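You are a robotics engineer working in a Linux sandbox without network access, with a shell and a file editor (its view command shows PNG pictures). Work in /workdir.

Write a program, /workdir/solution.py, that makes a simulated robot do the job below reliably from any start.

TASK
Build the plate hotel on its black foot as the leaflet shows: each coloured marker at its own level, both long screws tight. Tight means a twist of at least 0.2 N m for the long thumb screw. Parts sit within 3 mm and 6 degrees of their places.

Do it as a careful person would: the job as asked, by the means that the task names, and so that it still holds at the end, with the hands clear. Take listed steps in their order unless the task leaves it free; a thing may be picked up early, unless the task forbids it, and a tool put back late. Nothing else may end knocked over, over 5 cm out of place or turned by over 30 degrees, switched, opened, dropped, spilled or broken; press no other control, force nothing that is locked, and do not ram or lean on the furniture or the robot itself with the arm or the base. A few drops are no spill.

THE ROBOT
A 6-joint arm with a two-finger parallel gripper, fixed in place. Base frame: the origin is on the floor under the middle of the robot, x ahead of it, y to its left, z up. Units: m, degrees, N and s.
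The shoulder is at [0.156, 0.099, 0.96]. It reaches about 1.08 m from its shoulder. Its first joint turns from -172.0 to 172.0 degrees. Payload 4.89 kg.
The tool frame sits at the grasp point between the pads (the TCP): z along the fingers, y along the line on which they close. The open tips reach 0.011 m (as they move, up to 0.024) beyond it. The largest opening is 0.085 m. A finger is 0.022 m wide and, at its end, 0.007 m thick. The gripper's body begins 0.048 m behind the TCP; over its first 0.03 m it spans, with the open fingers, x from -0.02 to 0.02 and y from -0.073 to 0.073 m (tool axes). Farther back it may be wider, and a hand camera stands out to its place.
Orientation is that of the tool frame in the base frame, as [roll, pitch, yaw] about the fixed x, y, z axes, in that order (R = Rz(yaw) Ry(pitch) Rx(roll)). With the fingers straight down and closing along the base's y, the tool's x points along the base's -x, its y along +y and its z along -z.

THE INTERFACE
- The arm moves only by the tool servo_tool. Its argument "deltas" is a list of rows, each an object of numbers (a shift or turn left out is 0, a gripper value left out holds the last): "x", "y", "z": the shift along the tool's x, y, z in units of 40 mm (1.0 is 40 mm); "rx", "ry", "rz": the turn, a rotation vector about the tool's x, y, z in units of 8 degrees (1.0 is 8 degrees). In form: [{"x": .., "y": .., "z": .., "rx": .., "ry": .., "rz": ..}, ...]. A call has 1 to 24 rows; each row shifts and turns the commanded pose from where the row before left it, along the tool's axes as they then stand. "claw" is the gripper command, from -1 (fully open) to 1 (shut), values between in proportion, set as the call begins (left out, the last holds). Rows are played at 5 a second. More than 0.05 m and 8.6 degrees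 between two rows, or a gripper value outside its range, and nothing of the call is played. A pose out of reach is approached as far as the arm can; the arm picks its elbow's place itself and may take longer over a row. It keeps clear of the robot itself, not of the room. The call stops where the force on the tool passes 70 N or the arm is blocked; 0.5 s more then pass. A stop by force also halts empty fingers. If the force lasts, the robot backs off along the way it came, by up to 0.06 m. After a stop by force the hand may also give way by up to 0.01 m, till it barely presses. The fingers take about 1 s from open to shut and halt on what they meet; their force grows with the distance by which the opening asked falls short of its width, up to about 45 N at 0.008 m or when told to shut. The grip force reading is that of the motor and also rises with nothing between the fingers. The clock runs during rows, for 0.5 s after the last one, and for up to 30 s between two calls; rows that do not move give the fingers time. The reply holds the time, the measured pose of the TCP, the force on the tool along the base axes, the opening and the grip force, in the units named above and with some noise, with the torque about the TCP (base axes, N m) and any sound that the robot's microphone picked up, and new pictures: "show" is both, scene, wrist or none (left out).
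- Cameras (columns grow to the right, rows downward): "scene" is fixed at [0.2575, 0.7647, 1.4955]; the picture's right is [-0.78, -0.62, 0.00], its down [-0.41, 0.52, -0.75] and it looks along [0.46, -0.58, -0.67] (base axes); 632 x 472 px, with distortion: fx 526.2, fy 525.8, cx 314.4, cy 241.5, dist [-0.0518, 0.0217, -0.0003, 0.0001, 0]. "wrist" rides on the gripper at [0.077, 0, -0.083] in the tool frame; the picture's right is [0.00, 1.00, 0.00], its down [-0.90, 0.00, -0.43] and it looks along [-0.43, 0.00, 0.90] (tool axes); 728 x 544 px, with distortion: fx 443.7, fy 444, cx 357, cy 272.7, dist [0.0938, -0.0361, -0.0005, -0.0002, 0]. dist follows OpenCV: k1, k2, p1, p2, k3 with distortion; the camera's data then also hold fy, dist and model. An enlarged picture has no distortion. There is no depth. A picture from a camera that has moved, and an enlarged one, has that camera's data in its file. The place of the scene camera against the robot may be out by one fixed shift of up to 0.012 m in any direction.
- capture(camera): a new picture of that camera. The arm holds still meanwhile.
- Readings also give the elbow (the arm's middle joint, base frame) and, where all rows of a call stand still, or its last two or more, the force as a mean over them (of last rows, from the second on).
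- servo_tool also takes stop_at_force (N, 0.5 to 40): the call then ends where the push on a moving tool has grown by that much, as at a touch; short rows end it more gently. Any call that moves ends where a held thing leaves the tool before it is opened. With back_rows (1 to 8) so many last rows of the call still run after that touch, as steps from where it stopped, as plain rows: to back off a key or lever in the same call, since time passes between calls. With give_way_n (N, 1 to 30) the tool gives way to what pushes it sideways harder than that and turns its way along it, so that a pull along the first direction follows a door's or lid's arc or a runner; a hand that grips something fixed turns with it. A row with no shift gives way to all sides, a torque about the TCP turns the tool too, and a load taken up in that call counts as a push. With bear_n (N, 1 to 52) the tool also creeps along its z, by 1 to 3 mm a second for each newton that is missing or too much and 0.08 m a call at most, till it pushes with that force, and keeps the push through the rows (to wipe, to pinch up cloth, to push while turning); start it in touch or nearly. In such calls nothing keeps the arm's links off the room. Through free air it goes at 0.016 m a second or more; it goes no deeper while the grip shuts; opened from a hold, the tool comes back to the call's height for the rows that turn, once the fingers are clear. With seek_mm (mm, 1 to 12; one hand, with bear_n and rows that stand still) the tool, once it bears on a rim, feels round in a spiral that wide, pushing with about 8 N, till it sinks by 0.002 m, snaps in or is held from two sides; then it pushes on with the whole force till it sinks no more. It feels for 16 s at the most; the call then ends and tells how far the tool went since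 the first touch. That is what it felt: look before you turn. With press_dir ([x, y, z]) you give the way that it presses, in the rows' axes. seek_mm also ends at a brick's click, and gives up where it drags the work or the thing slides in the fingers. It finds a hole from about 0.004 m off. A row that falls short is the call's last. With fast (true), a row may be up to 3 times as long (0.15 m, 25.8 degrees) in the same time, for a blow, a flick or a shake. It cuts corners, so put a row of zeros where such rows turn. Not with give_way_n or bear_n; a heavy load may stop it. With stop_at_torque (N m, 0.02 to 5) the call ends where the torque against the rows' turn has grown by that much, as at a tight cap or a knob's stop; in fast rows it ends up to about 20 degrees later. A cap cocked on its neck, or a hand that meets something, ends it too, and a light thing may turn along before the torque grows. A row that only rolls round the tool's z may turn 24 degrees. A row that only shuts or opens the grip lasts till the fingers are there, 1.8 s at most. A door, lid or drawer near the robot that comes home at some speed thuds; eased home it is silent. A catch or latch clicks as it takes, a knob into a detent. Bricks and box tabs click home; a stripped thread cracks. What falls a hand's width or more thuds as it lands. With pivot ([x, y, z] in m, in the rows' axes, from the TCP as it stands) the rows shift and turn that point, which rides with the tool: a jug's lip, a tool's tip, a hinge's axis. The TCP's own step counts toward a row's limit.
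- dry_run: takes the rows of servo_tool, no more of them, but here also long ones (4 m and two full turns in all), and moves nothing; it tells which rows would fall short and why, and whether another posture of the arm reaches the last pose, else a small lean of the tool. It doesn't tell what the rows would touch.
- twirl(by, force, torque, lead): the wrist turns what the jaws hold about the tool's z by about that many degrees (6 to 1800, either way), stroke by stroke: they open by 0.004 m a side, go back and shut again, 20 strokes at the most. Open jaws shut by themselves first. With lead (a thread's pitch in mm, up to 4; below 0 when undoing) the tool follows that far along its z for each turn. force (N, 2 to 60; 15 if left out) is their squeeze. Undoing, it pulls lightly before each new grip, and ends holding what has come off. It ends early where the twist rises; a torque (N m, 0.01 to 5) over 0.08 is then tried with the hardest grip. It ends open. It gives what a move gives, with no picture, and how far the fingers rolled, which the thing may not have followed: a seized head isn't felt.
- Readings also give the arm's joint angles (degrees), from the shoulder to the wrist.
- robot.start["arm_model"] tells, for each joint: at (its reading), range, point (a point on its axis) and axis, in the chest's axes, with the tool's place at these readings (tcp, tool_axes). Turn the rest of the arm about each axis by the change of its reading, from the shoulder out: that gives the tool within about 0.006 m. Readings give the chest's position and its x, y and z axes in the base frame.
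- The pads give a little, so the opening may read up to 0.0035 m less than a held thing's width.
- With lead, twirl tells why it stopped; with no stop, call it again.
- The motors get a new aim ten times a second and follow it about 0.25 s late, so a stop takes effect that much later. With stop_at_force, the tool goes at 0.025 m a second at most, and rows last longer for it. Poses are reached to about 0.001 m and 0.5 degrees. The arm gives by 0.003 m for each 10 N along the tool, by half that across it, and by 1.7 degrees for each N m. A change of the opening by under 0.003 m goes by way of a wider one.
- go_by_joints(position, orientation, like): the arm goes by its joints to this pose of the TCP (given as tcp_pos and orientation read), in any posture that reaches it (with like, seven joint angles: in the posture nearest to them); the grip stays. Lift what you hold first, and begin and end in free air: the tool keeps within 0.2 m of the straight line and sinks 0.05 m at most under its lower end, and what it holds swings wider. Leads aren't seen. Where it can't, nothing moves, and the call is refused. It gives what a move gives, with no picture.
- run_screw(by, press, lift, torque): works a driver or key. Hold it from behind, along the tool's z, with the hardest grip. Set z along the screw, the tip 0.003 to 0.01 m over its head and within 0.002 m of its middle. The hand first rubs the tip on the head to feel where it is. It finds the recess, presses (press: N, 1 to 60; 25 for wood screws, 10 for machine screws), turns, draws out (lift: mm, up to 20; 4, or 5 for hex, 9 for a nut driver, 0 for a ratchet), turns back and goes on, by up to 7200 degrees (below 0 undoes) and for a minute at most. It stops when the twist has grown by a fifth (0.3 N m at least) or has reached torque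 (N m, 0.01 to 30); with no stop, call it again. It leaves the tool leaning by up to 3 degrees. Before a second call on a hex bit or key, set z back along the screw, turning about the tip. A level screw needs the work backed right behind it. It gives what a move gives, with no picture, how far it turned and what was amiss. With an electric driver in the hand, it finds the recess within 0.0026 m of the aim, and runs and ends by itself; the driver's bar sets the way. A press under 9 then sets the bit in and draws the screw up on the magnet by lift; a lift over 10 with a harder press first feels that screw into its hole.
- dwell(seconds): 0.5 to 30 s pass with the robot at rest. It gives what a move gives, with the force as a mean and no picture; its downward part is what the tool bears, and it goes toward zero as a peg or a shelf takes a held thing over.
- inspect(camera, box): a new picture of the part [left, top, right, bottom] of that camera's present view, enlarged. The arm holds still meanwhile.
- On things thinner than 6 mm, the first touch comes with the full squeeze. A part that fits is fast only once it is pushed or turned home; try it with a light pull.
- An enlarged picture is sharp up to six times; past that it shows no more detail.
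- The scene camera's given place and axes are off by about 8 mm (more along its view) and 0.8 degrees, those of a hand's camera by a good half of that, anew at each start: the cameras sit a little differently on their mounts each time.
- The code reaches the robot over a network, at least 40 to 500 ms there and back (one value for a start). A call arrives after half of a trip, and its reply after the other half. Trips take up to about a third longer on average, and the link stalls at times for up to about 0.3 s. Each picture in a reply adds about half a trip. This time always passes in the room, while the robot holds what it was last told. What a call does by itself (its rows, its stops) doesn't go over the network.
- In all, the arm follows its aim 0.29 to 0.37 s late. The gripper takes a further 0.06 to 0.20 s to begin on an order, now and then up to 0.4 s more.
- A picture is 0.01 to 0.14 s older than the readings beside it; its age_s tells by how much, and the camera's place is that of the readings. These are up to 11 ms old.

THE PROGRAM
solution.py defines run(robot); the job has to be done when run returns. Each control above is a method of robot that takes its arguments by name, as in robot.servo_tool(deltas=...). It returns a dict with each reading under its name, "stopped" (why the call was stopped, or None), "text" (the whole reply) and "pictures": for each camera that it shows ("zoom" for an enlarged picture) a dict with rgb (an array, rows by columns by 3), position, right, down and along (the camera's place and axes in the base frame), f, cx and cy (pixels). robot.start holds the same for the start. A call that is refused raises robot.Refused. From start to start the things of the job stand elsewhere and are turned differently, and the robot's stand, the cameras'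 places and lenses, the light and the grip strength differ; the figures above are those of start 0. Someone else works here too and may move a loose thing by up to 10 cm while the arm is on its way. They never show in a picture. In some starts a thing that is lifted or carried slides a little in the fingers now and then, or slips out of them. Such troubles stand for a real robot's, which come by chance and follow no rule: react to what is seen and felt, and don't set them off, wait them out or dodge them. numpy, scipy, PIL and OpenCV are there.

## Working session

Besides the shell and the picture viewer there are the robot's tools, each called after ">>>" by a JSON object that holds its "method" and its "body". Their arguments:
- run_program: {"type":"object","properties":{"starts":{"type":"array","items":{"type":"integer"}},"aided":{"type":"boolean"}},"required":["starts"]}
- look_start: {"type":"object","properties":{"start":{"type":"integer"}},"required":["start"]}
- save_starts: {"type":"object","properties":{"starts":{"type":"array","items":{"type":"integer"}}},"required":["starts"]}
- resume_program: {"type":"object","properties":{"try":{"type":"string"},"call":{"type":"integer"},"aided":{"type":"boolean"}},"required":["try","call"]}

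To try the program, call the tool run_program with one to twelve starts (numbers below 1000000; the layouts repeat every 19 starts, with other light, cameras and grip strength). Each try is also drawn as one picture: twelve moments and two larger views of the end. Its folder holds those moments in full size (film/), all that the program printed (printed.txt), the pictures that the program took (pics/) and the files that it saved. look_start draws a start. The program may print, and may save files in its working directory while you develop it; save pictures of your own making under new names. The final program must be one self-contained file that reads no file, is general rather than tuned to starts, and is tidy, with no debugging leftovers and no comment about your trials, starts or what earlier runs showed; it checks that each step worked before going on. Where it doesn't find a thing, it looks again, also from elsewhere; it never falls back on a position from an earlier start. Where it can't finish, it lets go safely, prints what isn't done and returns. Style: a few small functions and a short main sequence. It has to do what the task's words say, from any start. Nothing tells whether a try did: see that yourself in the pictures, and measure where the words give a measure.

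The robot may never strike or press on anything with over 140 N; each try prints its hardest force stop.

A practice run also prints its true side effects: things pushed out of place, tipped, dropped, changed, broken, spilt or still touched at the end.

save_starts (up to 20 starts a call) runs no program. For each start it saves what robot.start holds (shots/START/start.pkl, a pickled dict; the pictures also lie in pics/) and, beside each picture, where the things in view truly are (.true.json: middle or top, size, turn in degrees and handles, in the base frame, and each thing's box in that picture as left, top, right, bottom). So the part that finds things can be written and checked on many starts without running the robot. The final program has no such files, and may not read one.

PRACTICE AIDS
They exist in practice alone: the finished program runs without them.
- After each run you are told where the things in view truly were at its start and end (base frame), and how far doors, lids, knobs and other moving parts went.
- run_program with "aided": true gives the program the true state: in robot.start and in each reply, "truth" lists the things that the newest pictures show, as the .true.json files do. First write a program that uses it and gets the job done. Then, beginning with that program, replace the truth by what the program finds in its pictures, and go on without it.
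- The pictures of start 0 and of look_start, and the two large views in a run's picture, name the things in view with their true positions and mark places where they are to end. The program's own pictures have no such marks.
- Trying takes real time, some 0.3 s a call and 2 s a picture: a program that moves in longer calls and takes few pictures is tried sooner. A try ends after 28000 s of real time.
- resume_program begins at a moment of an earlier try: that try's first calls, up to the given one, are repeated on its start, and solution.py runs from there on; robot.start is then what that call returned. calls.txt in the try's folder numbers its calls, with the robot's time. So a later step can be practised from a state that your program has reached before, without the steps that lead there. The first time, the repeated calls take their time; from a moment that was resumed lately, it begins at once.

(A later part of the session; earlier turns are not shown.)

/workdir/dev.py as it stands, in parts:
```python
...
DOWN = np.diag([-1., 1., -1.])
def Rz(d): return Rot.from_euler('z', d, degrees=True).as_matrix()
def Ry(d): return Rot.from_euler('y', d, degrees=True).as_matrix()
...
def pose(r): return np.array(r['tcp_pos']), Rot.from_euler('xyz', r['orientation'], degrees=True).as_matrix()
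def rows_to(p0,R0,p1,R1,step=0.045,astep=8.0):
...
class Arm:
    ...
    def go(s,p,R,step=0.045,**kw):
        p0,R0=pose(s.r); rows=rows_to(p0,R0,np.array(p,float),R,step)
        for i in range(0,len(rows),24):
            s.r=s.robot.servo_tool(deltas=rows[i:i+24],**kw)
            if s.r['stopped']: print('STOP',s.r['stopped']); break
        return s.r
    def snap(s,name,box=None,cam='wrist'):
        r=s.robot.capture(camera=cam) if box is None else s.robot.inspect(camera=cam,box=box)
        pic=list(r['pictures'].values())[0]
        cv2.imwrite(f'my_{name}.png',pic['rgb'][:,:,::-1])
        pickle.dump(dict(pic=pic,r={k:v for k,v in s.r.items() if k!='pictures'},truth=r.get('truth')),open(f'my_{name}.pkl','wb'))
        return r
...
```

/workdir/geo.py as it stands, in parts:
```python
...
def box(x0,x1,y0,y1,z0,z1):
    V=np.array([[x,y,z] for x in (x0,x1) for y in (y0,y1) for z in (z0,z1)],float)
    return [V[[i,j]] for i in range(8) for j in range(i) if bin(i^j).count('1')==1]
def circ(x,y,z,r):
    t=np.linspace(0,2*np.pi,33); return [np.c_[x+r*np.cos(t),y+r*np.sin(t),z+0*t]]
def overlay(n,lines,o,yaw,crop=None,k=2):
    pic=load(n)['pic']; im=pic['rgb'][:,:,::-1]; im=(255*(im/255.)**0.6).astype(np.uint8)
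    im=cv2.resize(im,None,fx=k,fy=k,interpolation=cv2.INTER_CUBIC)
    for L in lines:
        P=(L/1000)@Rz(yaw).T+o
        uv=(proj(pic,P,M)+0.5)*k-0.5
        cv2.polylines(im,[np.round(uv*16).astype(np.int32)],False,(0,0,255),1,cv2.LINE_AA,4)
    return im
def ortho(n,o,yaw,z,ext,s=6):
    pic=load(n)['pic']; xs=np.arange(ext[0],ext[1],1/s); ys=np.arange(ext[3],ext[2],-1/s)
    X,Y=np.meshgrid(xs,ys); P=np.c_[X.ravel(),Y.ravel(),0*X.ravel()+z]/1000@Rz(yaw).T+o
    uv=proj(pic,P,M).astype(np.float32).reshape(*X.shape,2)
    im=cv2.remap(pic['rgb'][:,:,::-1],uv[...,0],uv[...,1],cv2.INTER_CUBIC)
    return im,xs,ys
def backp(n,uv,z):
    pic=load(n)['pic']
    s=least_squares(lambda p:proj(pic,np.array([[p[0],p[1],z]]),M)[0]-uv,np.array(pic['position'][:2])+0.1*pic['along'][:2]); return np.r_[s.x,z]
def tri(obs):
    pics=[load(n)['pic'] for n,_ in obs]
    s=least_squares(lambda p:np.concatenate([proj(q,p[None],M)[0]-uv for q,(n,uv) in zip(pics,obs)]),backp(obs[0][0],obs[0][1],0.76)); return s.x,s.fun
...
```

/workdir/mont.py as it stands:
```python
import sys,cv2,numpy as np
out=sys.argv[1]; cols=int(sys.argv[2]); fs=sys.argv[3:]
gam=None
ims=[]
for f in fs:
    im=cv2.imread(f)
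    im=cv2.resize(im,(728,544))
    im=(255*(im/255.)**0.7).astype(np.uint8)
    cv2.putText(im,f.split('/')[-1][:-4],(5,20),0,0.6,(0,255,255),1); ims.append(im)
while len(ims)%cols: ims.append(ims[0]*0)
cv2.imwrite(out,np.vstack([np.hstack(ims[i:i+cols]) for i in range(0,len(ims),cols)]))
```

View /workdir/v/a.png

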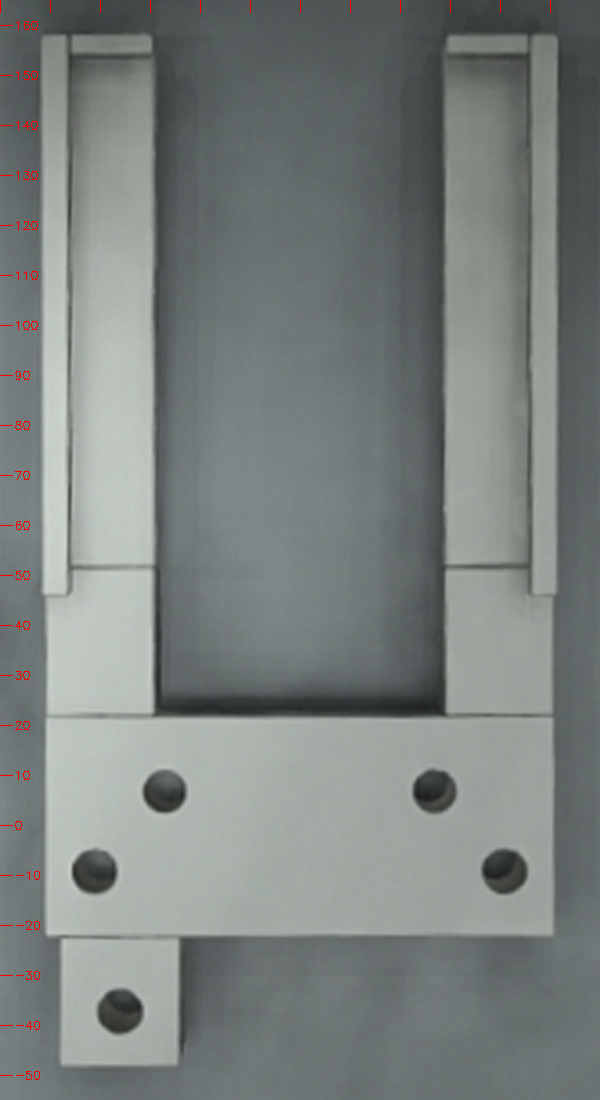

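View /workdir/v/b.png

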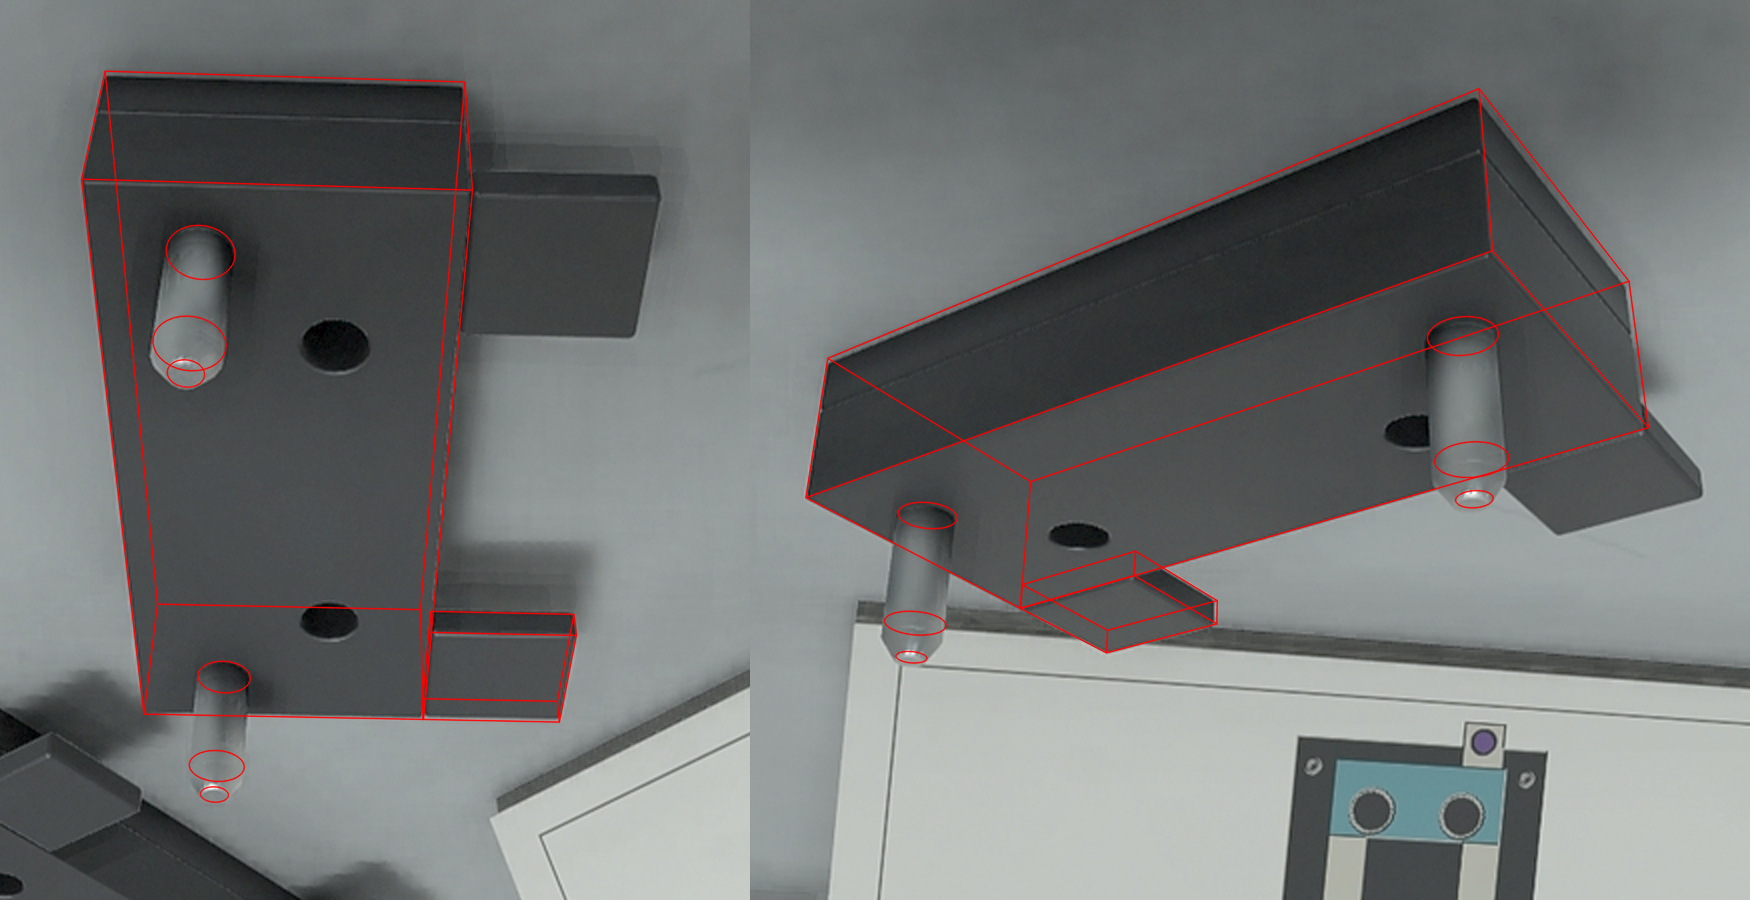

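```bash
cd /workdir; cat > g2.py <<'EOF'
from geo import *
np.set_printoptions(precision=2,suppress=True,linewidth=150)
h=[tri([('ft0',a),('ft1z0',b),('ft2z0',c)])[0] for a,b,c in [((406,247),(488,352),(306,396)),((318,247),(262,352),(279,232))]]
print(np.array(h)*1e3); dd=h[1]-h[0]; yaw=np.degrees(np.arctan2(dd[1],dd[0])); o=(h[0]+h[1])/2-Rz(yaw)@[0,0.007,0]
top=o[2]*1e3-740; o[2]=0.74; print(o,yaw,top)
def loc(p): return (p-o)@Rz(yaw)*1e3
print('pin tip',loc(tri([('ft0',(289,223)),('ft1z0',(184,363)),('ft2z0',(351,219))])[0]))
print('screw',loc(tri([('ft0',(258,206)),('ft1z0',(96,247)),('ft2z0',(359,61))])[0]))
print('corner',loc(tri([('ft0',(241,180)),('ft1z0',(35,182))])[0]))
for uv in [(241,180),(484,181),(251,421),(471,421),(264,403),(457,403),(282,416),(315,416)]: print(uv,loc(backp('ft0',uv,0.7455)),loc(backp('ft0',uv,0.74+top/1e3)))
for a,b in [((501,238),(385,384)),((557,237),(385,413)),((613,237),(383,438)),((671,237),(381,462)),((727,236),(379,484))]: print('rack hole',loc(tri([('sh0',a),('sh4',b)])[0]))
print('rack corner',loc(tri([('sh0z0',(607,356)),('sh4z1',(527,482))])[0]))
L=box(-51,51,-22,22,5.5,top)+box(-73,73,-34,124,0.5,5.5)+box(29,51,22,118,5.5,top)+sum([circ(s*41,-9,z,r) for s in (-1,1) for z,r in ((top,4),(top+17,4),(top+21,2))],[])
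cv2.imwrite('v/b.png',np.hstack([overlay('ft0',L,o,yaw)[:1000,350:1100],overlay('ft2',L,o,yaw)[:1000,200:1200]]))
im=ortho('sh8',o,yaw,top,(-110,140,-200,-50),5)[0]
cv2.imwrite('v/c.png',im)
# marker
p=tri([('mk0z0',(336,443)),('mk1z0',(336,487))])[0]; print('marker top',p*1e3); p[2]=0.74
L=sum([circ(0,0,z+0.5,r) for z,r in ((0,2.8),(1.2,3.8),(9,3.8),(9,6.8),(10,7.5),(24,7.5),(25,6.5))],[])
a=overlay('mk1z0',L,p,0)[300:1088,400:950]
ps=[tri([('sc0',a_),('sc1',b_)])[0] for a_,b_ in [((320,206),(313,185)),((369,251),(382,203))]]; print('stand holes',np.array(ps)*1e3)
print('knob top',[tri([('sc0',a_),('sc1',b_)])[0]*1e3 for a_,b_ in [((299,332),(299,402)),((373,388),(382,404))]])
for nm,a_,b_ in [('top corner',(321,169),(301,111)),('top corner',(287,204),(279,190)),('top corner',(400,252),(416,196)),('top',(369,273),(388,216))]: print(nm,tri([('sc0',a_),('sc1',b_)]))
print('leaflet',tri([('sc0',(80,186)),('sc1',(105,183))]))
cv2.imwrite('v/a.png',a)
EOF
python3 g2.py; python3 mont.py v/d.png 2 runs/006_start0/my_sc2.png runs/006_start0/my_sc2z0.png runs/006_start0/my_sc0z0.png runs/006_start0/my_sc2z1.png
```

```text
[[777.78  77.15 757.08]
 [777.9   23.14 756.76]]
[0.77 0.05 0.74] -89.87590895381848 16.920544594387707
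pin tip [40.8  -9.54 37.56]
screw [ 63.68 -17.13   7.37]
corner [ 74.38 -32.72   4.54]
(241, 180) [ 74.17 -32.71   5.5 ] [ 71.37 -32.51  16.92]
(484, 181) [-74.67 -32.76   5.5 ] [-71.41 -32.56  16.92]
(251, 421) [ 74.   126.58   5.5 ] [ 71.2  120.29  16.92]
(471, 421) [-74.59 126.47   5.5 ] [-71.33 120.18  16.92]
(264, 403) [ 65.01 113.8    5.5 ] [ 62.58 108.03  16.92]
(457, 403) [-64.72 113.67   5.5 ] [-61.87 107.9   16.92]
(282, 416) [ 53.19 123.22   5.5 ] [ 51.24 117.06  16.92]
(315, 416) [ 30.98 123.37   5.5 ] [ 29.93 117.21  16.92]
rack hole [  65.59 -121.96   16.8 ]
rack hole [  32.26 -122.63   16.69]
rack hole [  -1.05 -122.32   15.55]
rack hole [ -34.19 -121.86   15.8 ]
rack hole [ -64.16 -121.66   17.9 ]
rack corner [  84.54 -124.1    16.88]
marker top [701.31  62.19 766.48]
stand holes [[914.55 437.74 790.88]
 [931.64 494.62 791.12]]
knob top [array([910.45, 433.86, 945.85]), array([929.13, 490.73, 945.44])]
top corner (array([0.91, 0.43, 0.73]), array([-3.13, -2.24,  3.15,  0.82]))
top corner (array([0.93, 0.41, 0.79]), array([-0.32, -0.23,  0.36,  0.09]))
top corner (array([0.92, 0.52, 0.79]), array([-0.41, -0.24,  0.39,  0.15]))
top (array([0.95, 0.51, 0.79]), array([-1.23, -0.74,  1.27,  0.45]))
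leaflet (array([1.03, 0.26, 0.74]), array([-0.44, -0.44,  0.64,  0.09]))
```

View /workdir/v/b.png

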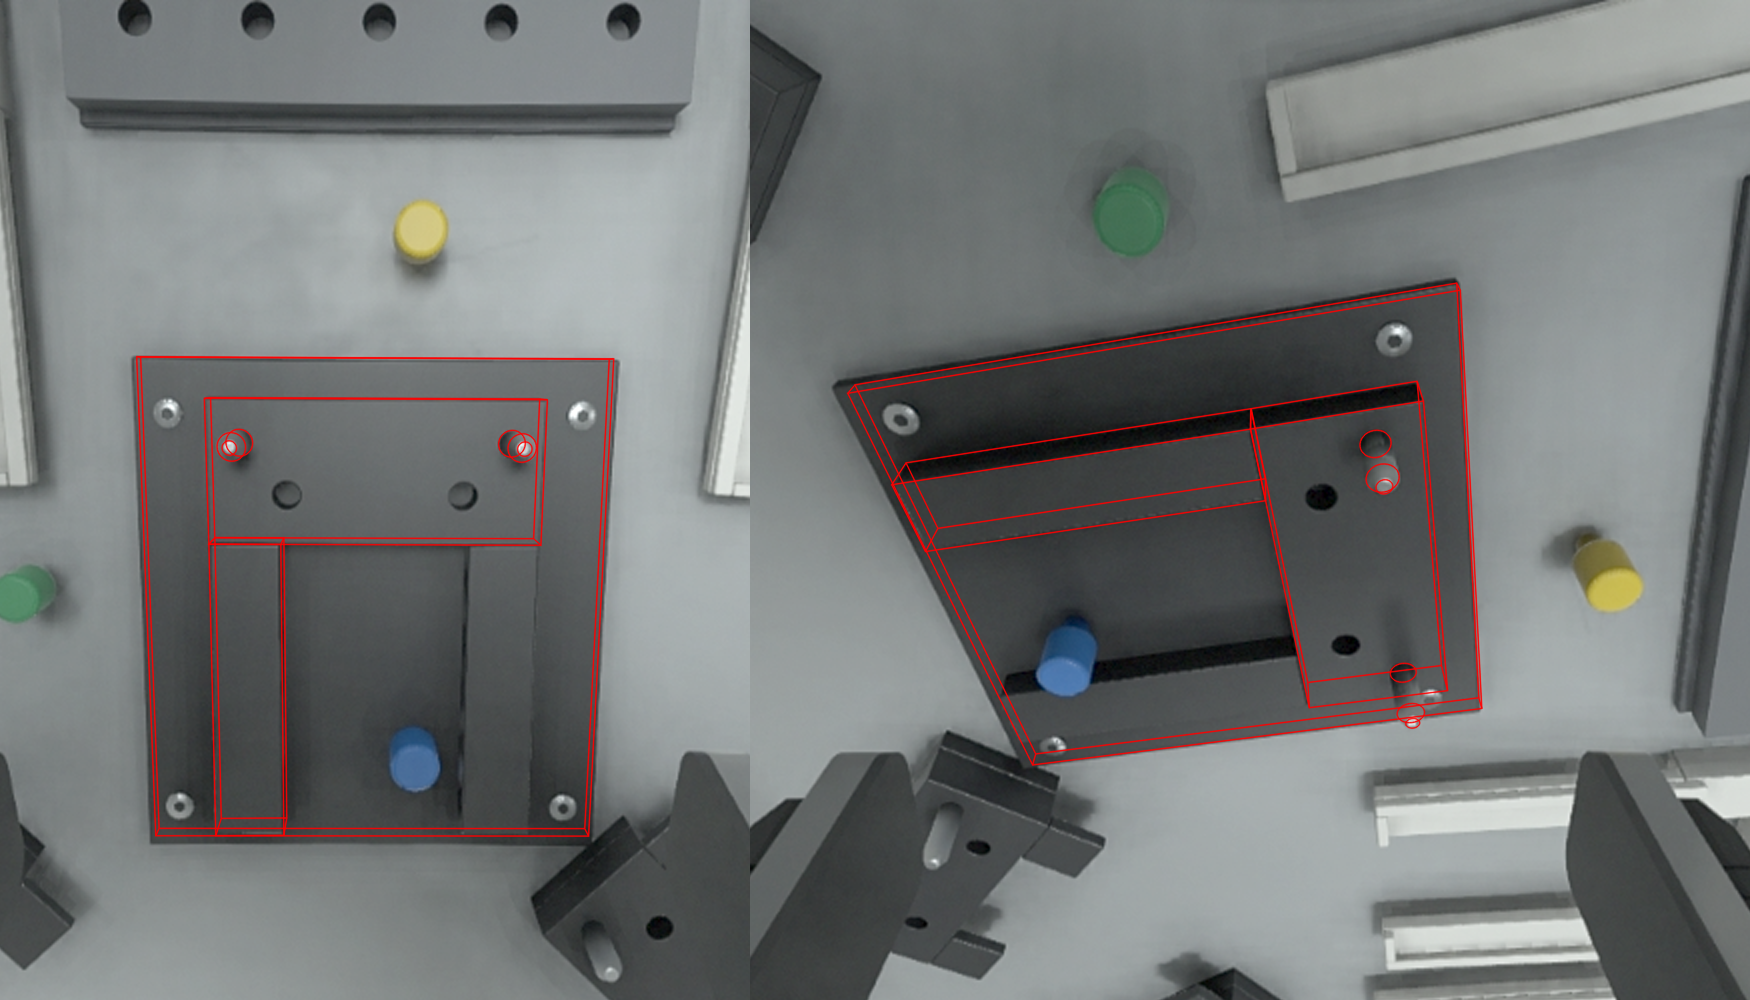

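View /workdir/v/a.png

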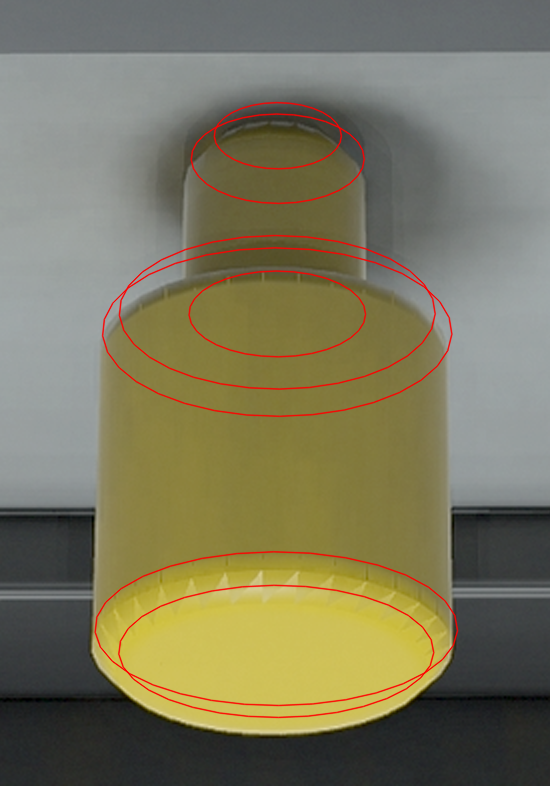

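```bash
cd /workdir; cat > body.py <<'EOF'
def run(robot):
    a=Arm(robot)
    sc=robot.start['pictures']['scene']
    def box(P,z):
        d=np.array(P)-sc['position']; zz=d@sc['along']
        u=sc['cx']+sc['f']*(d@sc['right'])/zz; v=sc['cy']+sc['f']*(d@sc['down'])/zz
        w,h=316/z,236/z
        u=np.clip(u,w,632-w); v=np.clip(v,h,472-h)
        return [int(u-w),int(v-h),int(u+w),int(v+h)]
    P=np.array([0.62,0.22,1.08])
    v=P-sc['position']; v/=np.linalg.norm(v)
    az=np.degrees(np.arctan2(v[1],v[0])); el=np.degrees(np.arcsin(-v[2])); print(az,el)
    R=Rz(az)@Ry(el)@DOWN
    a.go(P,R)
    for i in range(5):
        r=a.r=robot.servo_tool(deltas=[{}]); print('idle',r['tcp_pos'],r['orientation'])
    for i in range(6):
        r=a.r=robot.servo_tool(deltas=[{'x':0.0002/0.04}]); print('x+0.2',r['tcp_pos'],r['orientation'])
    for c in (-1,-0.5,-0.2,0,0.2,0.4,0.6,1):
        r=a.r=robot.servo_tool(deltas=[{}],claw=c); print(c,r['t'],r['opening'],r['finger_force'])
        if c in(-1,-0.2,0.4,1): a.snap(f'gf{c}',box(P-R[:,2]*0.04,3.5),'scene'); a.snap(f'gw{c}')
    a.go(P,Rz(az)@Ry(el)@Rz(90)@DOWN); print(a.r['text'])
    a.snap('gs',box(P-R[:,2]*0.06,3),'scene')
    a.snap('gs2',box(P-R[:,2]*0.16,1.5),'scene')
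    print(robot.dry_run(deltas=[{'x':20}])['text'])
EOF
cat dev.py body.py > solution.py
```

```text
(no output)
```

>>> {"method": "run_program", "body": {"starts": [0]}}

```text
start 0: the program ran to its end; ended at 32 s after 32 calls; force stops 0; side effects: none; picture: runs/007_start0/film.png
truly, at the start (base frame, m): red level marker middle [0.573, -0.008, 0.752], turned -19.0 degrees; hotel shelf middle [0.677, 0.209, 0.749], turned -94.0 degrees; spacer block middle [0.932, 0.165, 0.761], turned 45.0 degrees; yellow level marker middle [0.701, 0.062, 0.752], turned -20.0 degrees; hotel shelf middle [0.673, -0.107, 0.749], turned -89.0 degrees; spacer block middle [0.927, -0.105, 0.761], turned -47.0 degrees; green level marker middle [0.808, -0.057, 0.752], turned 114.0 degrees; hotel shelf middle [0.69, 0.34, 0.749], turned -92.0 degrees; spacer block middle [0.89, 0.304, 0.761], turned -152.0 degrees; blue level marker middle [0.859, 0.063, 0.757], turned -141.0 degrees; hotel shelf middle [0.687, -0.257, 0.749], turned -96.0 degrees; spacer block middle [0.981, -0.224, 0.761], turned -7.0 degrees; purple level marker middle [0.61, 0.058, 0.752], turned 147.0 degrees; hotel shelf middle [0.725, 0.498, 0.749], turned -73.0 degrees; head block middle [0.933, -0.314, 0.747], turned -1.0 degrees; long thumb screw middle [0.93, 0.493, 0.846], turned -107.0 degrees
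truly, at the end (base frame, m): red level marker middle [0.573, -0.008, 0.752], turned -19.0 degrees; hotel shelf middle [0.677, 0.209, 0.749], turned -94.0 degrees; spacer block middle [0.932, 0.165, 0.761], turned 45.0 degrees; yellow level marker middle [0.701, 0.062, 0.752], turned -20.0 degrees; hotel shelf middle [0.673, -0.107, 0.749], turned -89.0 degrees; spacer block middle [0.927, -0.105, 0.761], turned -47.0 degrees; green level marker middle [0.808, -0.057, 0.752], turned 114.0 degrees; hotel shelf middle [0.69, 0.34, 0.749], turned -92.0 degrees; spacer block middle [0.89, 0.304, 0.761], turned -152.0 degrees; blue level marker middle [0.859, 0.063, 0.757], turned -141.0 degrees; hotel shelf middle [0.687, -0.257, 0.749], turned -96.0 degrees; spacer block middle [0.981, -0.224, 0.761], turned -7.0 degrees; purple level marker middle [0.61, 0.058, 0.752], turned 147.0 degrees; hotel shelf middle [0.725, 0.498, 0.749], turned -73.0 degrees; head block middle [0.933, -0.314, 0.747], turned -1.0 degrees; long thumb screw middle [0.93, 0.493, 0.846], turned -107.0 degrees
-56.35607802000676 32.41688988191168
idle [0.6188, 0.2199, 1.0779] [180.0, -32.5, 123.7]
idle [0.6188, 0.2199, 1.0779] [180.0, -32.5, 123.7]
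idle [0.6188, 0.2199, 1.0779] [180.0, -32.5, 123.7]
idle [0.6188, 0.2199, 1.0779] [180.0, -32.5, 123.7]
idle [0.6188, 0.2199, 1.0779] [180.0, -32.5, 123.7]
x+0.2 [0.6197, 0.2206, 1.0789] [180.0, -32.5, 123.7]
x+0.2 [0.6197, 0.2206, 1.0789] [180.0, -32.5, 123.7]
x+0.2 [0.6196, 0.2206, 1.0801] [180.0, -32.5, 123.7]
x+0.2 [0.6196, 0.2206, 1.0801] [180.0, -32.5, 123.7]
x+0.2 [0.6196, 0.2206, 1.0801] [180.0, -32.5, 123.7]
x+0.2 [0.6196, 0.2206, 1.0801] [180.0, -32.5, 123.7]
-1 15.6 0.0853 0.1
-0.5 17.7 0.0645 0.0
-0.2 18.9 0.0511 0.0
0 20.9 0.0423 0.1
0.2 22.3 0.0343 0.1
0.4 23.8 0.0253 0.1
0.6 25.7 0.0172 0.0
1 26.9 0.0002 33.3
t: 31.1
tcp_pos: [0.6195, 0.2206, 1.0808]
orientation: [147.6, 0.0, -146.5]
ft_force: [-1.2, -0.4, -0.6]
wrist_torque: [0.0, -0.01, 0.02]
opening: 0.0002
finger_force: 33.0
joint angles: [-1.9, 19.7, 0.0, 76.2, 75.7, 64.2, -40.1]
elbow: [0.2034, 0.0026, 1.361]
joints allow a turn about the tool's z of: [210.0, -130.0]
chest position: [-0.0001, -0.0, 0.96]
chest axes: [[1.0, 0.0, 0.0], [0.0, 1.0, 0.0], [0.0, 0.0, 1.0]]
would fall short: row 1 (row 1: the arm would meet the robot's body; short by 0.074 m and 0.0 degrees; no clear posture reaches the last pose from here; it does with the tool turned by [-14.0, 21.0, 16.0] degrees about the base axes)
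```

```bash
cd /workdir; d=$(ls -d runs/*|tail -1); cat $d/printed.txt;  python3 mont.py v/a.png 3 $d/my_gf*.png $d/my_gs*.png
```

```text
-56.35607802000676 32.41688988191168
idle [0.6188, 0.2199, 1.0779] [180.0, -32.5, 123.7]
idle [0.6188, 0.2199, 1.0779] [180.0, -32.5, 123.7]
idle [0.6188, 0.2199, 1.0779] [180.0, -32.5, 123.7]
idle [0.6188, 0.2199, 1.0779] [180.0, -32.5, 123.7]
idle [0.6188, 0.2199, 1.0779] [180.0, -32.5, 123.7]
x+0.2 [0.6197, 0.2206, 1.0789] [180.0, -32.5, 123.7]
x+0.2 [0.6197, 0.2206, 1.0789] [180.0, -32.5, 123.7]
x+0.2 [0.6196, 0.2206, 1.0801] [180.0, -32.5, 123.7]
x+0.2 [0.6196, 0.2206, 1.0801] [180.0, -32.5, 123.7]
x+0.2 [0.6196, 0.2206, 1.0801] [180.0, -32.5, 123.7]
x+0.2 [0.6196, 0.2206, 1.0801] [180.0, -32.5, 123.7]
-1 15.6 0.0853 0.1
-0.5 17.7 0.0645 0.0
-0.2 18.9 0.0511 0.0
0 20.9 0.0423 0.1
0.2 22.3 0.0343 0.1
0.4 23.8 0.0253 0.1
0.6 25.7 0.0172 0.0
1 26.9 0.0002 33.3
t: 31.1
tcp_pos: [0.6195, 0.2206, 1.0808]
orientation: [147.6, 0.0, -146.5]
ft_force: [-1.2, -0.4, -0.6]
wrist_torque: [0.0, -0.01, 0.02]
opening: 0.0002
finger_force: 33.0
joint angles: [-1.9, 19.7, 0.0, 76.2, 75.7, 64.2, -40.1]
elbow: [0.2034, 0.0026, 1.361]
joints allow a turn about the tool's z of: [210.0, -130.0]
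chest position: [-0.0001, -0.0, 0.96]
chest axes: [[1.0, 0.0, 0.0], [0.0, 1.0, 0.0], [0.0, 0.0, 1.0]]
would fall short: row 1 (row 1: the arm would meet the robot's body; short by 0.074 m and 0.0 degrees; no clear posture reaches the last pose from here; it does with the tool turned by [-14.0, 21.0, 16.0] degrees about the base axes)
```

View /workdir/v/a.png

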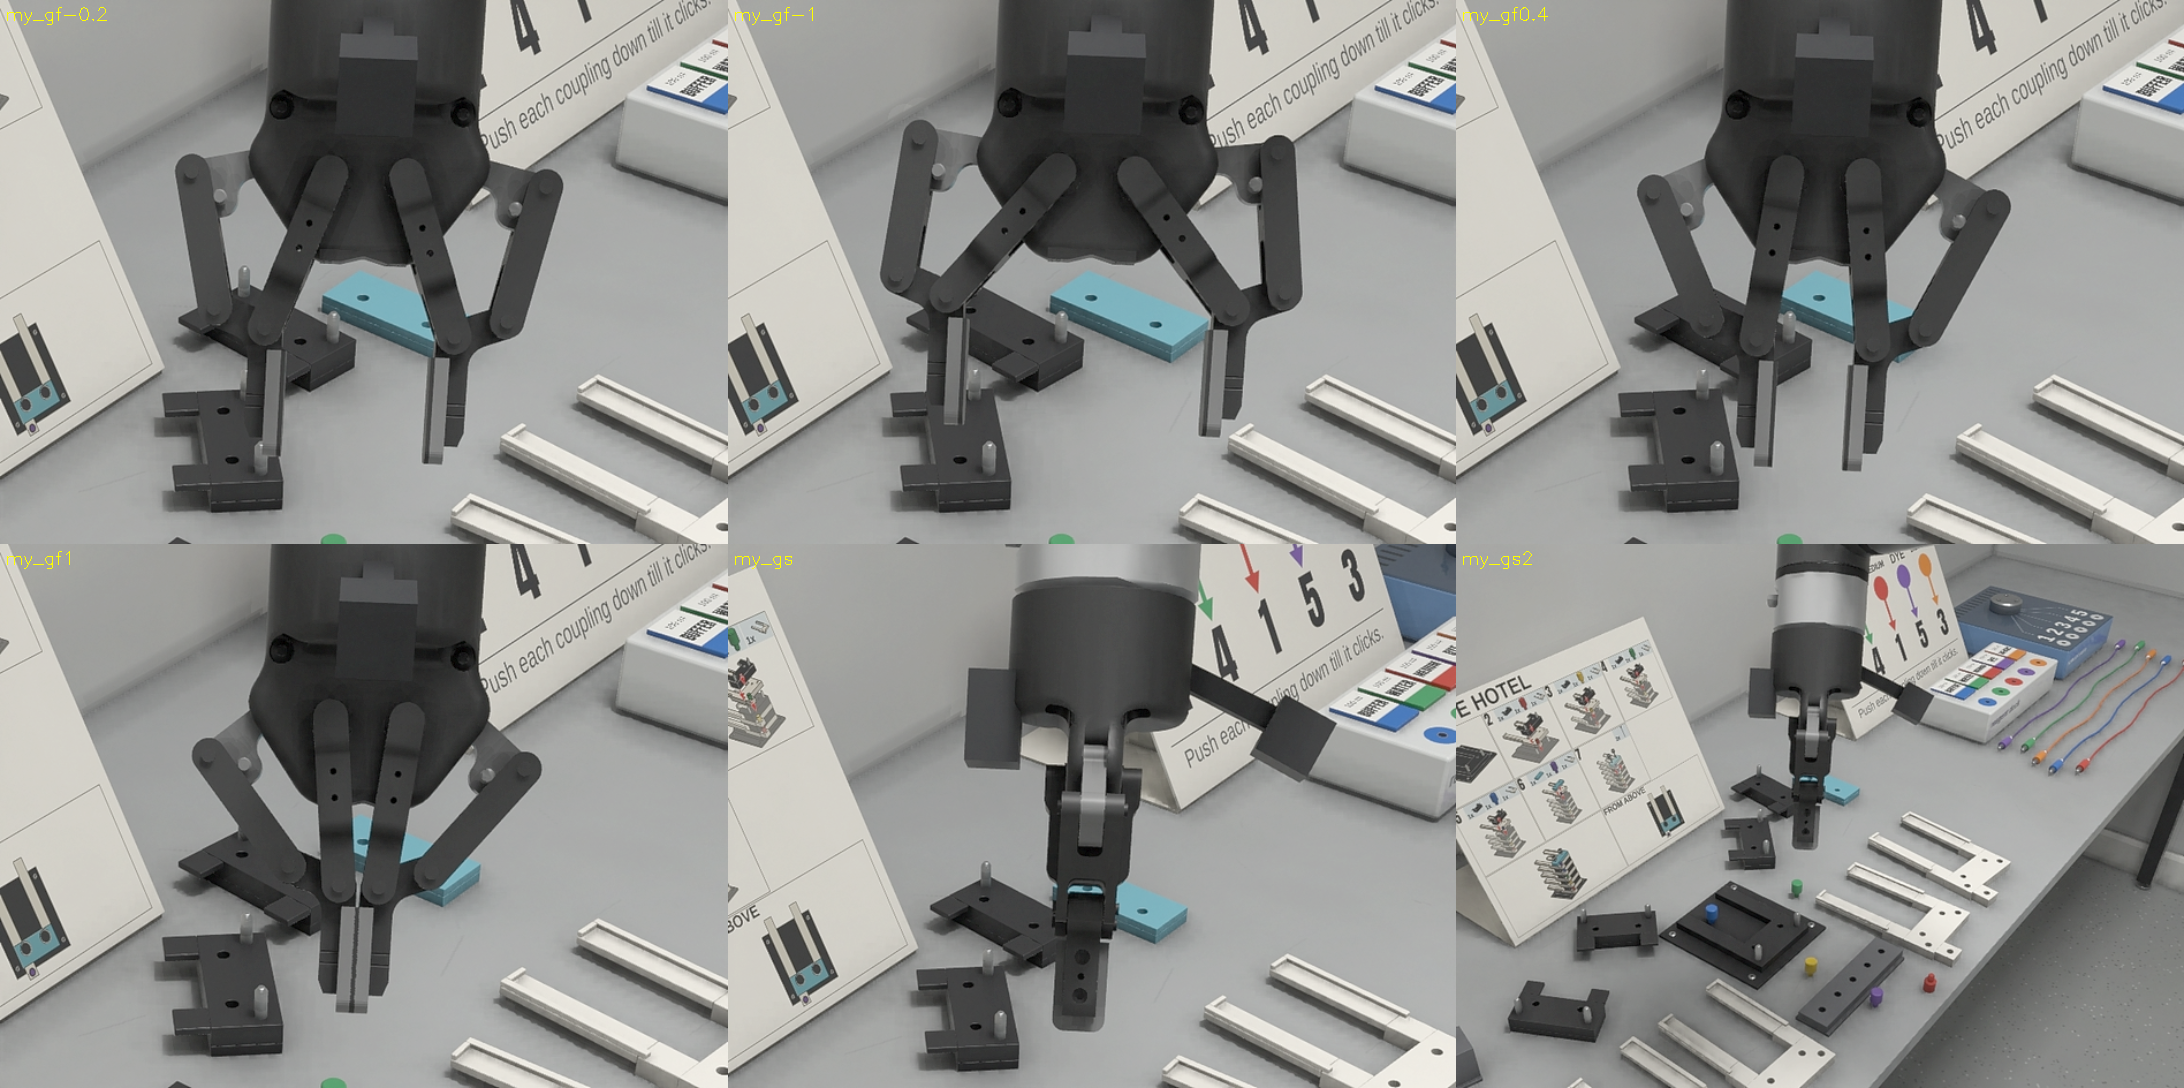

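```bash
cd /workdir; cat > body.py <<'EOF'
def run(robot):
    np.set_printoptions(precision=2,suppress=True,linewidth=150)
    a=Arm(robot)
    P=np.array([0.70,0.0,0.86]); R=Rz(90)@DOWN
    a.go(P,R)
    p0,R0=pose(a.r); cmd=np.zeros(3)
    print(p0, a.r['orientation'])
    for ax in range(3):
      for s in [0.3]*5+[-0.3]*5+[1]*3+[-1]*3+[5,5,-5,-5]:
        d=np.zeros(3); d[ax]=s; cmd+=d; t=R.T@d/40
        r=a.r=robot.servo_tool(deltas=[dict(x=t[0],y=t[1],z=t[2])])
        p,_=pose(r); print(ax,s,cmd,(p-p0)*1e3-cmd,r['orientation'],r['t'])
EOF
cat dev.py body.py > solution.py
```

```text
(no output)
```

>>> {"method": "run_program", "body": {"starts": [1]}}

```text
start 1: the program ran to its end; ended at 66 s after 61 calls; force stops 0; side effects: none; picture: runs/008_start1/film.png
truly, at the start (base frame, m): red level marker middle [0.756, -0.074, 0.752], turned -115.0 degrees; hotel shelf middle [0.745, 0.16, 0.749], turned -90.0 degrees; spacer block middle [0.921, 0.16, 0.761], turned 162.0 degrees; yellow level marker middle [0.756, 0.02, 0.752], turned 96.0 degrees; hotel shelf middle [0.751, -0.164, 0.749], turned -87.0 degrees; spacer block middle [0.957, -0.171, 0.761], turned 150.0 degrees; green level marker middle [0.625, -0.026, 0.752], turned 107.0 degrees; hotel shelf middle [0.776, 0.278, 0.749], turned -90.0 degrees; spacer block middle [0.99, 0.301, 0.761], turned -99.0 degrees; blue level marker middle [0.756, 0.035, 0.747], turned -96.0 degrees; hotel shelf middle [0.736, -0.294, 0.749], turned -88.0 degrees; spacer block middle [0.975, -0.305, 0.761], turned -116.0 degrees; purple level marker middle [0.648, 0.075, 0.752], turned -136.0 degrees; hotel shelf middle [0.73, 0.421, 0.749], turned -105.0 degrees; head block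 middle [0.848, -0.449, 0.747], turned -29.0 degrees; long thumb screw middle [0.92, 0.493, 0.846], turned -96.0 degrees
truly, at the end (base frame, m): red level marker middle [0.756, -0.074, 0.752], turned -115.0 degrees; hotel shelf middle [0.745, 0.16, 0.749], turned -90.0 degrees; spacer block middle [0.921, 0.16, 0.761], turned 162.0 degrees; yellow level marker middle [0.756, 0.02, 0.752], turned 96.0 degrees; hotel shelf middle [0.751, -0.164, 0.749], turned -87.0 degrees; spacer block middle [0.957, -0.171, 0.761], turned 150.0 degrees; green level marker middle [0.625, -0.026, 0.752], turned 107.0 degrees; hotel shelf middle [0.776, 0.278, 0.749], turned -90.0 degrees; spacer block middle [0.99, 0.301, 0.761], turned -99.0 degrees; blue level marker middle [0.756, 0.035, 0.747], turned -96.0 degrees; hotel shelf middle [0.736, -0.294, 0.749], turned -88.0 degrees; spacer block middle [0.975, -0.305, 0.761], turned -116.0 degrees; purple level marker middle [0.648, 0.075, 0.752], turned -136.0 degrees; hotel shelf middle [0.73, 0.421, 0.749], turned -105.0 degrees; long thumb screw middle [0.92, 0.493, 0.846], turned -96.0 degrees; long thumb screw middle [0.914, 0.433, 0.846], turned -96.0 degrees
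, -90.1] 24.2
1 0.3 [0.  0.3 0. ] [ 1.1 -1.4  1.3] [-179.7, -0.1, -90.1] 25.3
1 0.3 [0.  0.6 0. ] [ 1.2 -2.   1.2] [-179.7, -0.1, -90.1] 26.3
1 0.3 [0.  0.9 0. ] [ 1.2 -2.3  1.2] [-179.7, -0.1, -90.1] 27.4
1 0.3 [0.  1.2 0. ] [ 0.6 -3.1  1.3] [-179.7, -0.1, -90.1] 28.4
1 0.3 [0.  1.5 0. ] [-0.1 -2.3  1.3] [-179.7, -0.1, -90.1] 29.5
1 -0.3 [0.  1.2 0. ] [ 0.4 -3.   1.2] [-179.7, -0.1, -90.1] 30.5
1 -0.3 [0.  0.9 0. ] [ 0.4 -2.7  1.2] [-179.7, -0.1, -90.1] 31.5
1 -0.3 [0.  0.6 0. ] [ 0.4 -2.4  1.2] [-179.7, -0.1, -90.1] 32.6
1 -0.3 [0.  0.3 0. ] [ 0.4 -2.1  1.2] [-179.7, -0.1, -90.1] 33.6
1 -0.3 [ 0. -0.  0.] [ 0.8 -2.4  2.4] [-179.7, -0.1, -90.1] 34.6
1 1 [0. 1. 0.] [ 0.2 -2.4  1.9] [-179.7, -0.1, -90.1] 35.7
1 1 [0. 2. 0.] [ 0.8 -2.   1.2] [-179.7, -0.1, -90.1] 36.7
1 1 [0. 3. 0.] [ 0.4 -2.2  0.8] [-179.7, -0.1, -90.1] 37.8
1 -1 [0. 2. 0.] [ 0.7 -2.1  1. ] [-179.7, -0.1, -90.1] 38.8
1 -1 [0. 1. 0.] [ 1.1 -1.9  2.1] [-179.7, -0.1, -90.1] 39.8
1 -1 [0. 0. 0.] [ 0.8 -2.2  2. ] [-179.7, -0.1, -90.1] 40.9
1 5 [0. 5. 0.] [ 0.5 -2.4  1.8] [-179.7, -0.2, -90.1] 42.0
1 5 [ 0. 10.  0.] [ 0.  -2.2  2. ] [-179.7, -0.2, -90.1] 43.0
1 -5 [0. 5. 0.] [-0.3 -2.6  1.8] [-179.7, -0.1, -90.1] 44.2
1 -5 [0. 0. 0.] [-0.1 -1.7  0.8] [-179.7, -0.1, -90.1] 45.2
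2 0.3 [0.  0.  0.3] [ 0.  -1.9  1.3] [-179.7, -0.1, -90.1] 46.3
2 0.3 [0.  0.  0.6] [ 0.  -1.9  1.1] [-179.7, -0.1, -90.1] 47.3
2 0.3 [0.  0.  0.9] [-0.2 -1.9  1.8] [-179.7, -0.1, -90.1] 48.4
2 0.3 [0.  0.  1.2] [-0.2 -1.9  1.5] [-179.7, -0.1, -90.1] 49.4
2 0.3 [0.  0.  1.5] [-0.2 -1.9  1.2] [-179.7, -0.1, -90.1] 50.4
2 -0.3 [0.  0.  1.2] [-0.2 -1.9  1.5] [-179.7, -0.1, -90.1] 51.5
2 -0.3 [0.  0.  0.9] [ 0.8 -1.4  1.7] [-179.7, -0.1, -90.1] 52.5
2 -0.3 [0.  0.  0.6] [ 0.8 -1.4  2. ] [-179.7, -0.1, -90.1] 53.5
2 -0.3 [0.  0.  0.3] [ 0.4 -2.9  1.4] [-179.7, -0.1, -90.1] 54.6
2 -0.3 [ 0.  0. -0.] [ 0.3 -2.9  1.7] [-179.7, -0.1, -90.1] 55.6
2 1 [0. 0. 1.] [ 0.1 -2.8  1.8] [-179.7, -0.1, -90.1] 56.6
2 1 [0. 0. 2.] [ 0.3 -2.7  1.8] [-179.7, -0.1, -90.1] 57.7
2 1 [0. 0. 3.] [ 0.3 -2.7  0.8] [-179.7, -0.1, -90.1] 58.7
2 -1 [0. 0. 2.] [ 0.3 -2.7  1.8] [-179.7, -0.1, -90.1] 59.8
2 -1 [0. 0. 1.] [ 0.4 -2.9  1.7] [-179.7, -0.1, -90.1] 60.8
2 -1 [0. 0. 0.] [ 0.8 -2.3  1.1] [-179.7, -0.1, -90.1] 61.8
2 5 [0. 0. 5.] [ 0.6 -2.6  0.8] [-179.7, -0.1, -90.1] 62.9
2 5 [ 0.  0. 10.] [ 0.9 -2.3  1.3] [-179.7, -0.1, -90.1] 63.9
2 -5 [0. 0. 5.] [ 0.5 -2.4  0.5] [-179.7, -0.1, -90.1] 64.9
2 -5 [0. 0. 0.] [ 0.6 -2.5  0.7] [-179.7, -0.1, -90.1] 66.0
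```

```bash
cd /workdir; d=$(ls -d runs/*|tail -1); cat $d/printed.txt
```

```text
[0.7  0.   0.86] [-179.8, -0.2, -90.0]
0 0.3 [0.3 0.  0. ] [-0.4  0.   0.2] [-179.7, -0.1, -90.1] 4.2
0 0.3 [0.6 0.  0. ] [-0.1 -0.9  1.1] [-179.7, -0.1, -90.1] 5.3
0 0.3 [0.9 0.  0. ] [-0.  -1.9  1.4] [-179.7, -0.1, -90.1] 6.3
0 0.3 [1.2 0.  0. ] [-0.3 -1.9  1.4] [-179.7, -0.1, -90.1] 7.4
0 0.3 [1.5 0.  0. ] [ 0.4 -2.   1.3] [-179.7, -0.1, -90.1] 8.4
0 -0.3 [1.2 0.  0. ] [ 0.7 -1.9  1.3] [-179.7, -0.1, -90.1] 9.5
0 -0.3 [0.9 0.  0. ] [ 1.  -1.9  1.3] [-179.7, -0.1, -90.1] 10.5
0 -0.3 [0.6 0.  0. ] [ 0.6 -2.3  1.3] [-179.7, -0.1, -90.1] 11.6
0 -0.3 [0.3 0.  0. ] [ 0.9 -2.2  1.3] [-179.7, -0.1, -90.1] 12.6
0 -0.3 [-0.  0.  0.] [ 0.  -2.   1.4] [-179.7, -0.1, -90.1] 13.7
0 1 [1. 0. 0.] [-0.  -1.4  1.1] [-179.7, -0.1, -90.1] 14.8
0 1 [2. 0. 0.] [ 0.2 -1.9  1.3] [-179.7, -0.1, -90.1] 15.8
0 1 [3. 0. 0.] [-0.  -1.6  1.1] [-179.7, -0.1, -90.1] 16.9
0 -1 [2. 0. 0.] [ 1.  -1.6  1.1] [-179.7, -0.1, -90.1] 18.0
0 -1 [1. 0. 0.] [ 1.4 -1.8  1.3] [-179.7, -0.1, -90.1] 19.0
0 -1 [0. 0. 0.] [ 1.3 -2.5  1.1] [-179.7, -0.1, -90.1] 20.1
0 5 [5. 0. 0.] [ 1.2 -2.5  1.6] [-179.7, -0.1, -90.1] 21.1
0 5 [10.  0.  0.] [ 1.5 -1.7  0.3] [-179.7, -0.1, -90.1] 22.2
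0 -5 [5. 0. 0.] [ 2.2 -1.8  1.9] [-179.6, -0.1, -90.1] 23.2
0 -5 [0. 0. 0.] [ 1.5 -1.9  1.6] [-179.7, -0.1, -90.1] 24.2
1 0.3 [0.  0.3 0. ] [ 1.1 -1.4  1.3] [-179.7, -0.1, -90.1] 25.3
1 0.3 [0.  0.6 0. ] [ 1.2 -2.   1.2] [-179.7, -0.1, -90.1] 26.3
1 0.3 [0.  0.9 0. ] [ 1.2 -2.3  1.2] [-179.7, -0.1, -90.1] 27.4
1 0.3 [0.  1.2 0. ] [ 0.6 -3.1  1.3] [-179.7, -0.1, -90.1] 28.4
1 0.3 [0.  1.5 0. ] [-0.1 -2.3  1.3] [-179.7, -0.1, -90.1] 29.5
1 -0.3 [0.  1.2 0. ] [ 0.4 -3.   1.2] [-179.7, -0.1, -90.1] 30.5
1 -0.3 [0.  0.9 0. ] [ 0.4 -2.7  1.2] [-179.7, -0.1, -90.1] 31.5
1 -0.3 [0.  0.6 0. ] [ 0.4 -2.4  1.2] [-179.7, -0.1, -90.1] 32.6
1 -0.3 [0.  0.3 0. ] [ 0.4 -2.1  1.2] [-179.7, -0.1, -90.1] 33.6
1 -0.3 [ 0. -0.  0.] [ 0.8 -2.4  2.4] [-179.7, -0.1, -90.1] 34.6
1 1 [0. 1. 0.] [ 0.2 -2.4  1.9] [-179.7, -0.1, -90.1] 35.7
1 1 [0. 2. 0.] [ 0.8 -2.   1.2] [-179.7, -0.1, -90.1] 36.7
1 1 [0. 3. 0.] [ 0.4 -2.2  0.8] [-179.7, -0.1, -90.1] 37.8
1 -1 [0. 2. 0.] [ 0.7 -2.1  1. ] [-179.7, -0.1, -90.1] 38.8
1 -1 [0. 1. 0.] [ 1.1 -1.9  2.1] [-179.7, -0.1, -90.1] 39.8
1 -1 [0. 0. 0.] [ 0.8 -2.2  2. ] [-179.7, -0.1, -90.1] 40.9
1 5 [0. 5. 0.] [ 0.5 -2.4  1.8] [-179.7, -0.2, -90.1] 42.0
1 5 [ 0. 10.  0.] [ 0.  -2.2  2. ] [-179.7, -0.2, -90.1] 43.0
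1 -5 [0. 5. 0.] [-0.3 -2.6  1.8] [-179.7, -0.1, -90.1] 44.2
1 -5 [0. 0. 0.] [-0.1 -1.7  0.8] [-179.7, -0.1, -90.1] 45.2
2 0.3 [0.  0.  0.3] [ 0.  -1.9  1.3] [-179.7, -0.1, -90.1] 46.3
2 0.3 [0.  0.  0.6] [ 0.  -1.9  1.1] [-179.7, -0.1, -90.1] 47.3
2 0.3 [0.  0.  0.9] [-0.2 -1.9  1.8] [-179.7, -0.1, -90.1] 48.4
2 0.3 [0.  0.  1.2] [-0.2 -1.9  1.5] [-179.7, -0.1, -90.1] 49.4
2 0.3 [0.  0.  1.5] [-0.2 -1.9  1.2] [-179.7, -0.1, -90.1] 50.4
2 -0.3 [0.  0.  1.2] [-0.2 -1.9  1.5] [-179.7, -0.1, -90.1] 51.5
2 -0.3 [0.  0.  0.9] [ 0.8 -1.4  1.7] [-179.7, -0.1, -90.1] 52.5
2 -0.3 [0.  0.  0.6] [ 0.8 -1.4  2. ] [-179.7, -0.1, -90.1] 53.5
2 -0.3 [0.  0.  0.3] [ 0.4 -2.9  1.4] [-179.7, -0.1, -90.1] 54.6
2 -0.3 [ 0.  0. -0.] [ 0.3 -2.9  1.7] [-179.7, -0.1, -90.1] 55.6
2 1 [0. 0. 1.] [ 0.1 -2.8  1.8] [-179.7, -0.1, -90.1] 56.6
2 1 [0. 0. 2.] [ 0.3 -2.7  1.8] [-179.7, -0.1, -90.1] 57.7
2 1 [0. 0. 3.] [ 0.3 -2.7  0.8] [-179.7, -0.1, -90.1] 58.7
2 -1 [0. 0. 2.] [ 0.3 -2.7  1.8] [-179.7, -0.1, -90.1] 59.8
2 -1 [0. 0. 1.] [ 0.4 -2.9  1.7] [-179.7, -0.1, -90.1] 60.8
2 -1 [0. 0. 0.] [ 0.8 -2.3  1.1] [-179.7, -0.1, -90.1] 61.8
2 5 [0. 0. 5.] [ 0.6 -2.6  0.8] [-179.7, -0.1, -90.1] 62.9
2 5 [ 0.  0. 10.] [ 0.9 -2.3  1.3] [-179.7, -0.1, -90.1] 63.9
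2 -5 [0. 0. 5.] [ 0.5 -2.4  0.5] [-179.7, -0.1, -90.1] 64.9
2 -5 [0. 0. 0.] [ 0.6 -2.5  0.7] [-179.7, -0.1, -90.1] 66.0
```

```bash
cd /workdir; cat > body.py <<'EOF'
def run(robot):
    np.set_printoptions(precision=2,suppress=True,linewidth=150)
    rng=np.random.default_rng(0)
    p,R=pose(robot.start)
    def err(r,p,R):
        q,Q=pose(r); return f"{(q-p)*1e3} {Rot.from_matrix(Q@R.T).as_rotvec(degrees=True)}"
    for i in range(16):
        P=np.array([0.70,0.0,0.92])+rng.uniform(-1,1,3)*[0.08,0.2,0.04]; Q=Rz(rng.uniform(30,120))@DOWN
        mode=i%4
        if mode==3:
            M=P+[0,0,0.02]; rows=rows_to(p,R,M,Q)+rows_to(M,Q,P,Q,0.004)
        else: rows=rows_to(p,R,P,Q)+[[],[{}]*4,[{'z':0.0003},{'z':-0.0003}]*2][mode]
        r=robot.servo_tool(deltas=rows); p,R=P,Q
        s=f'{mode} {err(r,p,R)}'
        r=robot.servo_tool(deltas=[{}]); s+=f' | {err(r,p,R)}'
        r=robot.servo_tool(deltas=[{'z':0.0003},{'z':-0.0003}]); s+=f' | {err(r,p,R)}'
        r=robot.servo_tool(deltas=[{'z':0.01},{'z':-0.01}]); s+=f' | {err(r,p,R)}'
        print(s)
EOF
cat dev.py body.py > solution.py
```

```text
(no output)
```

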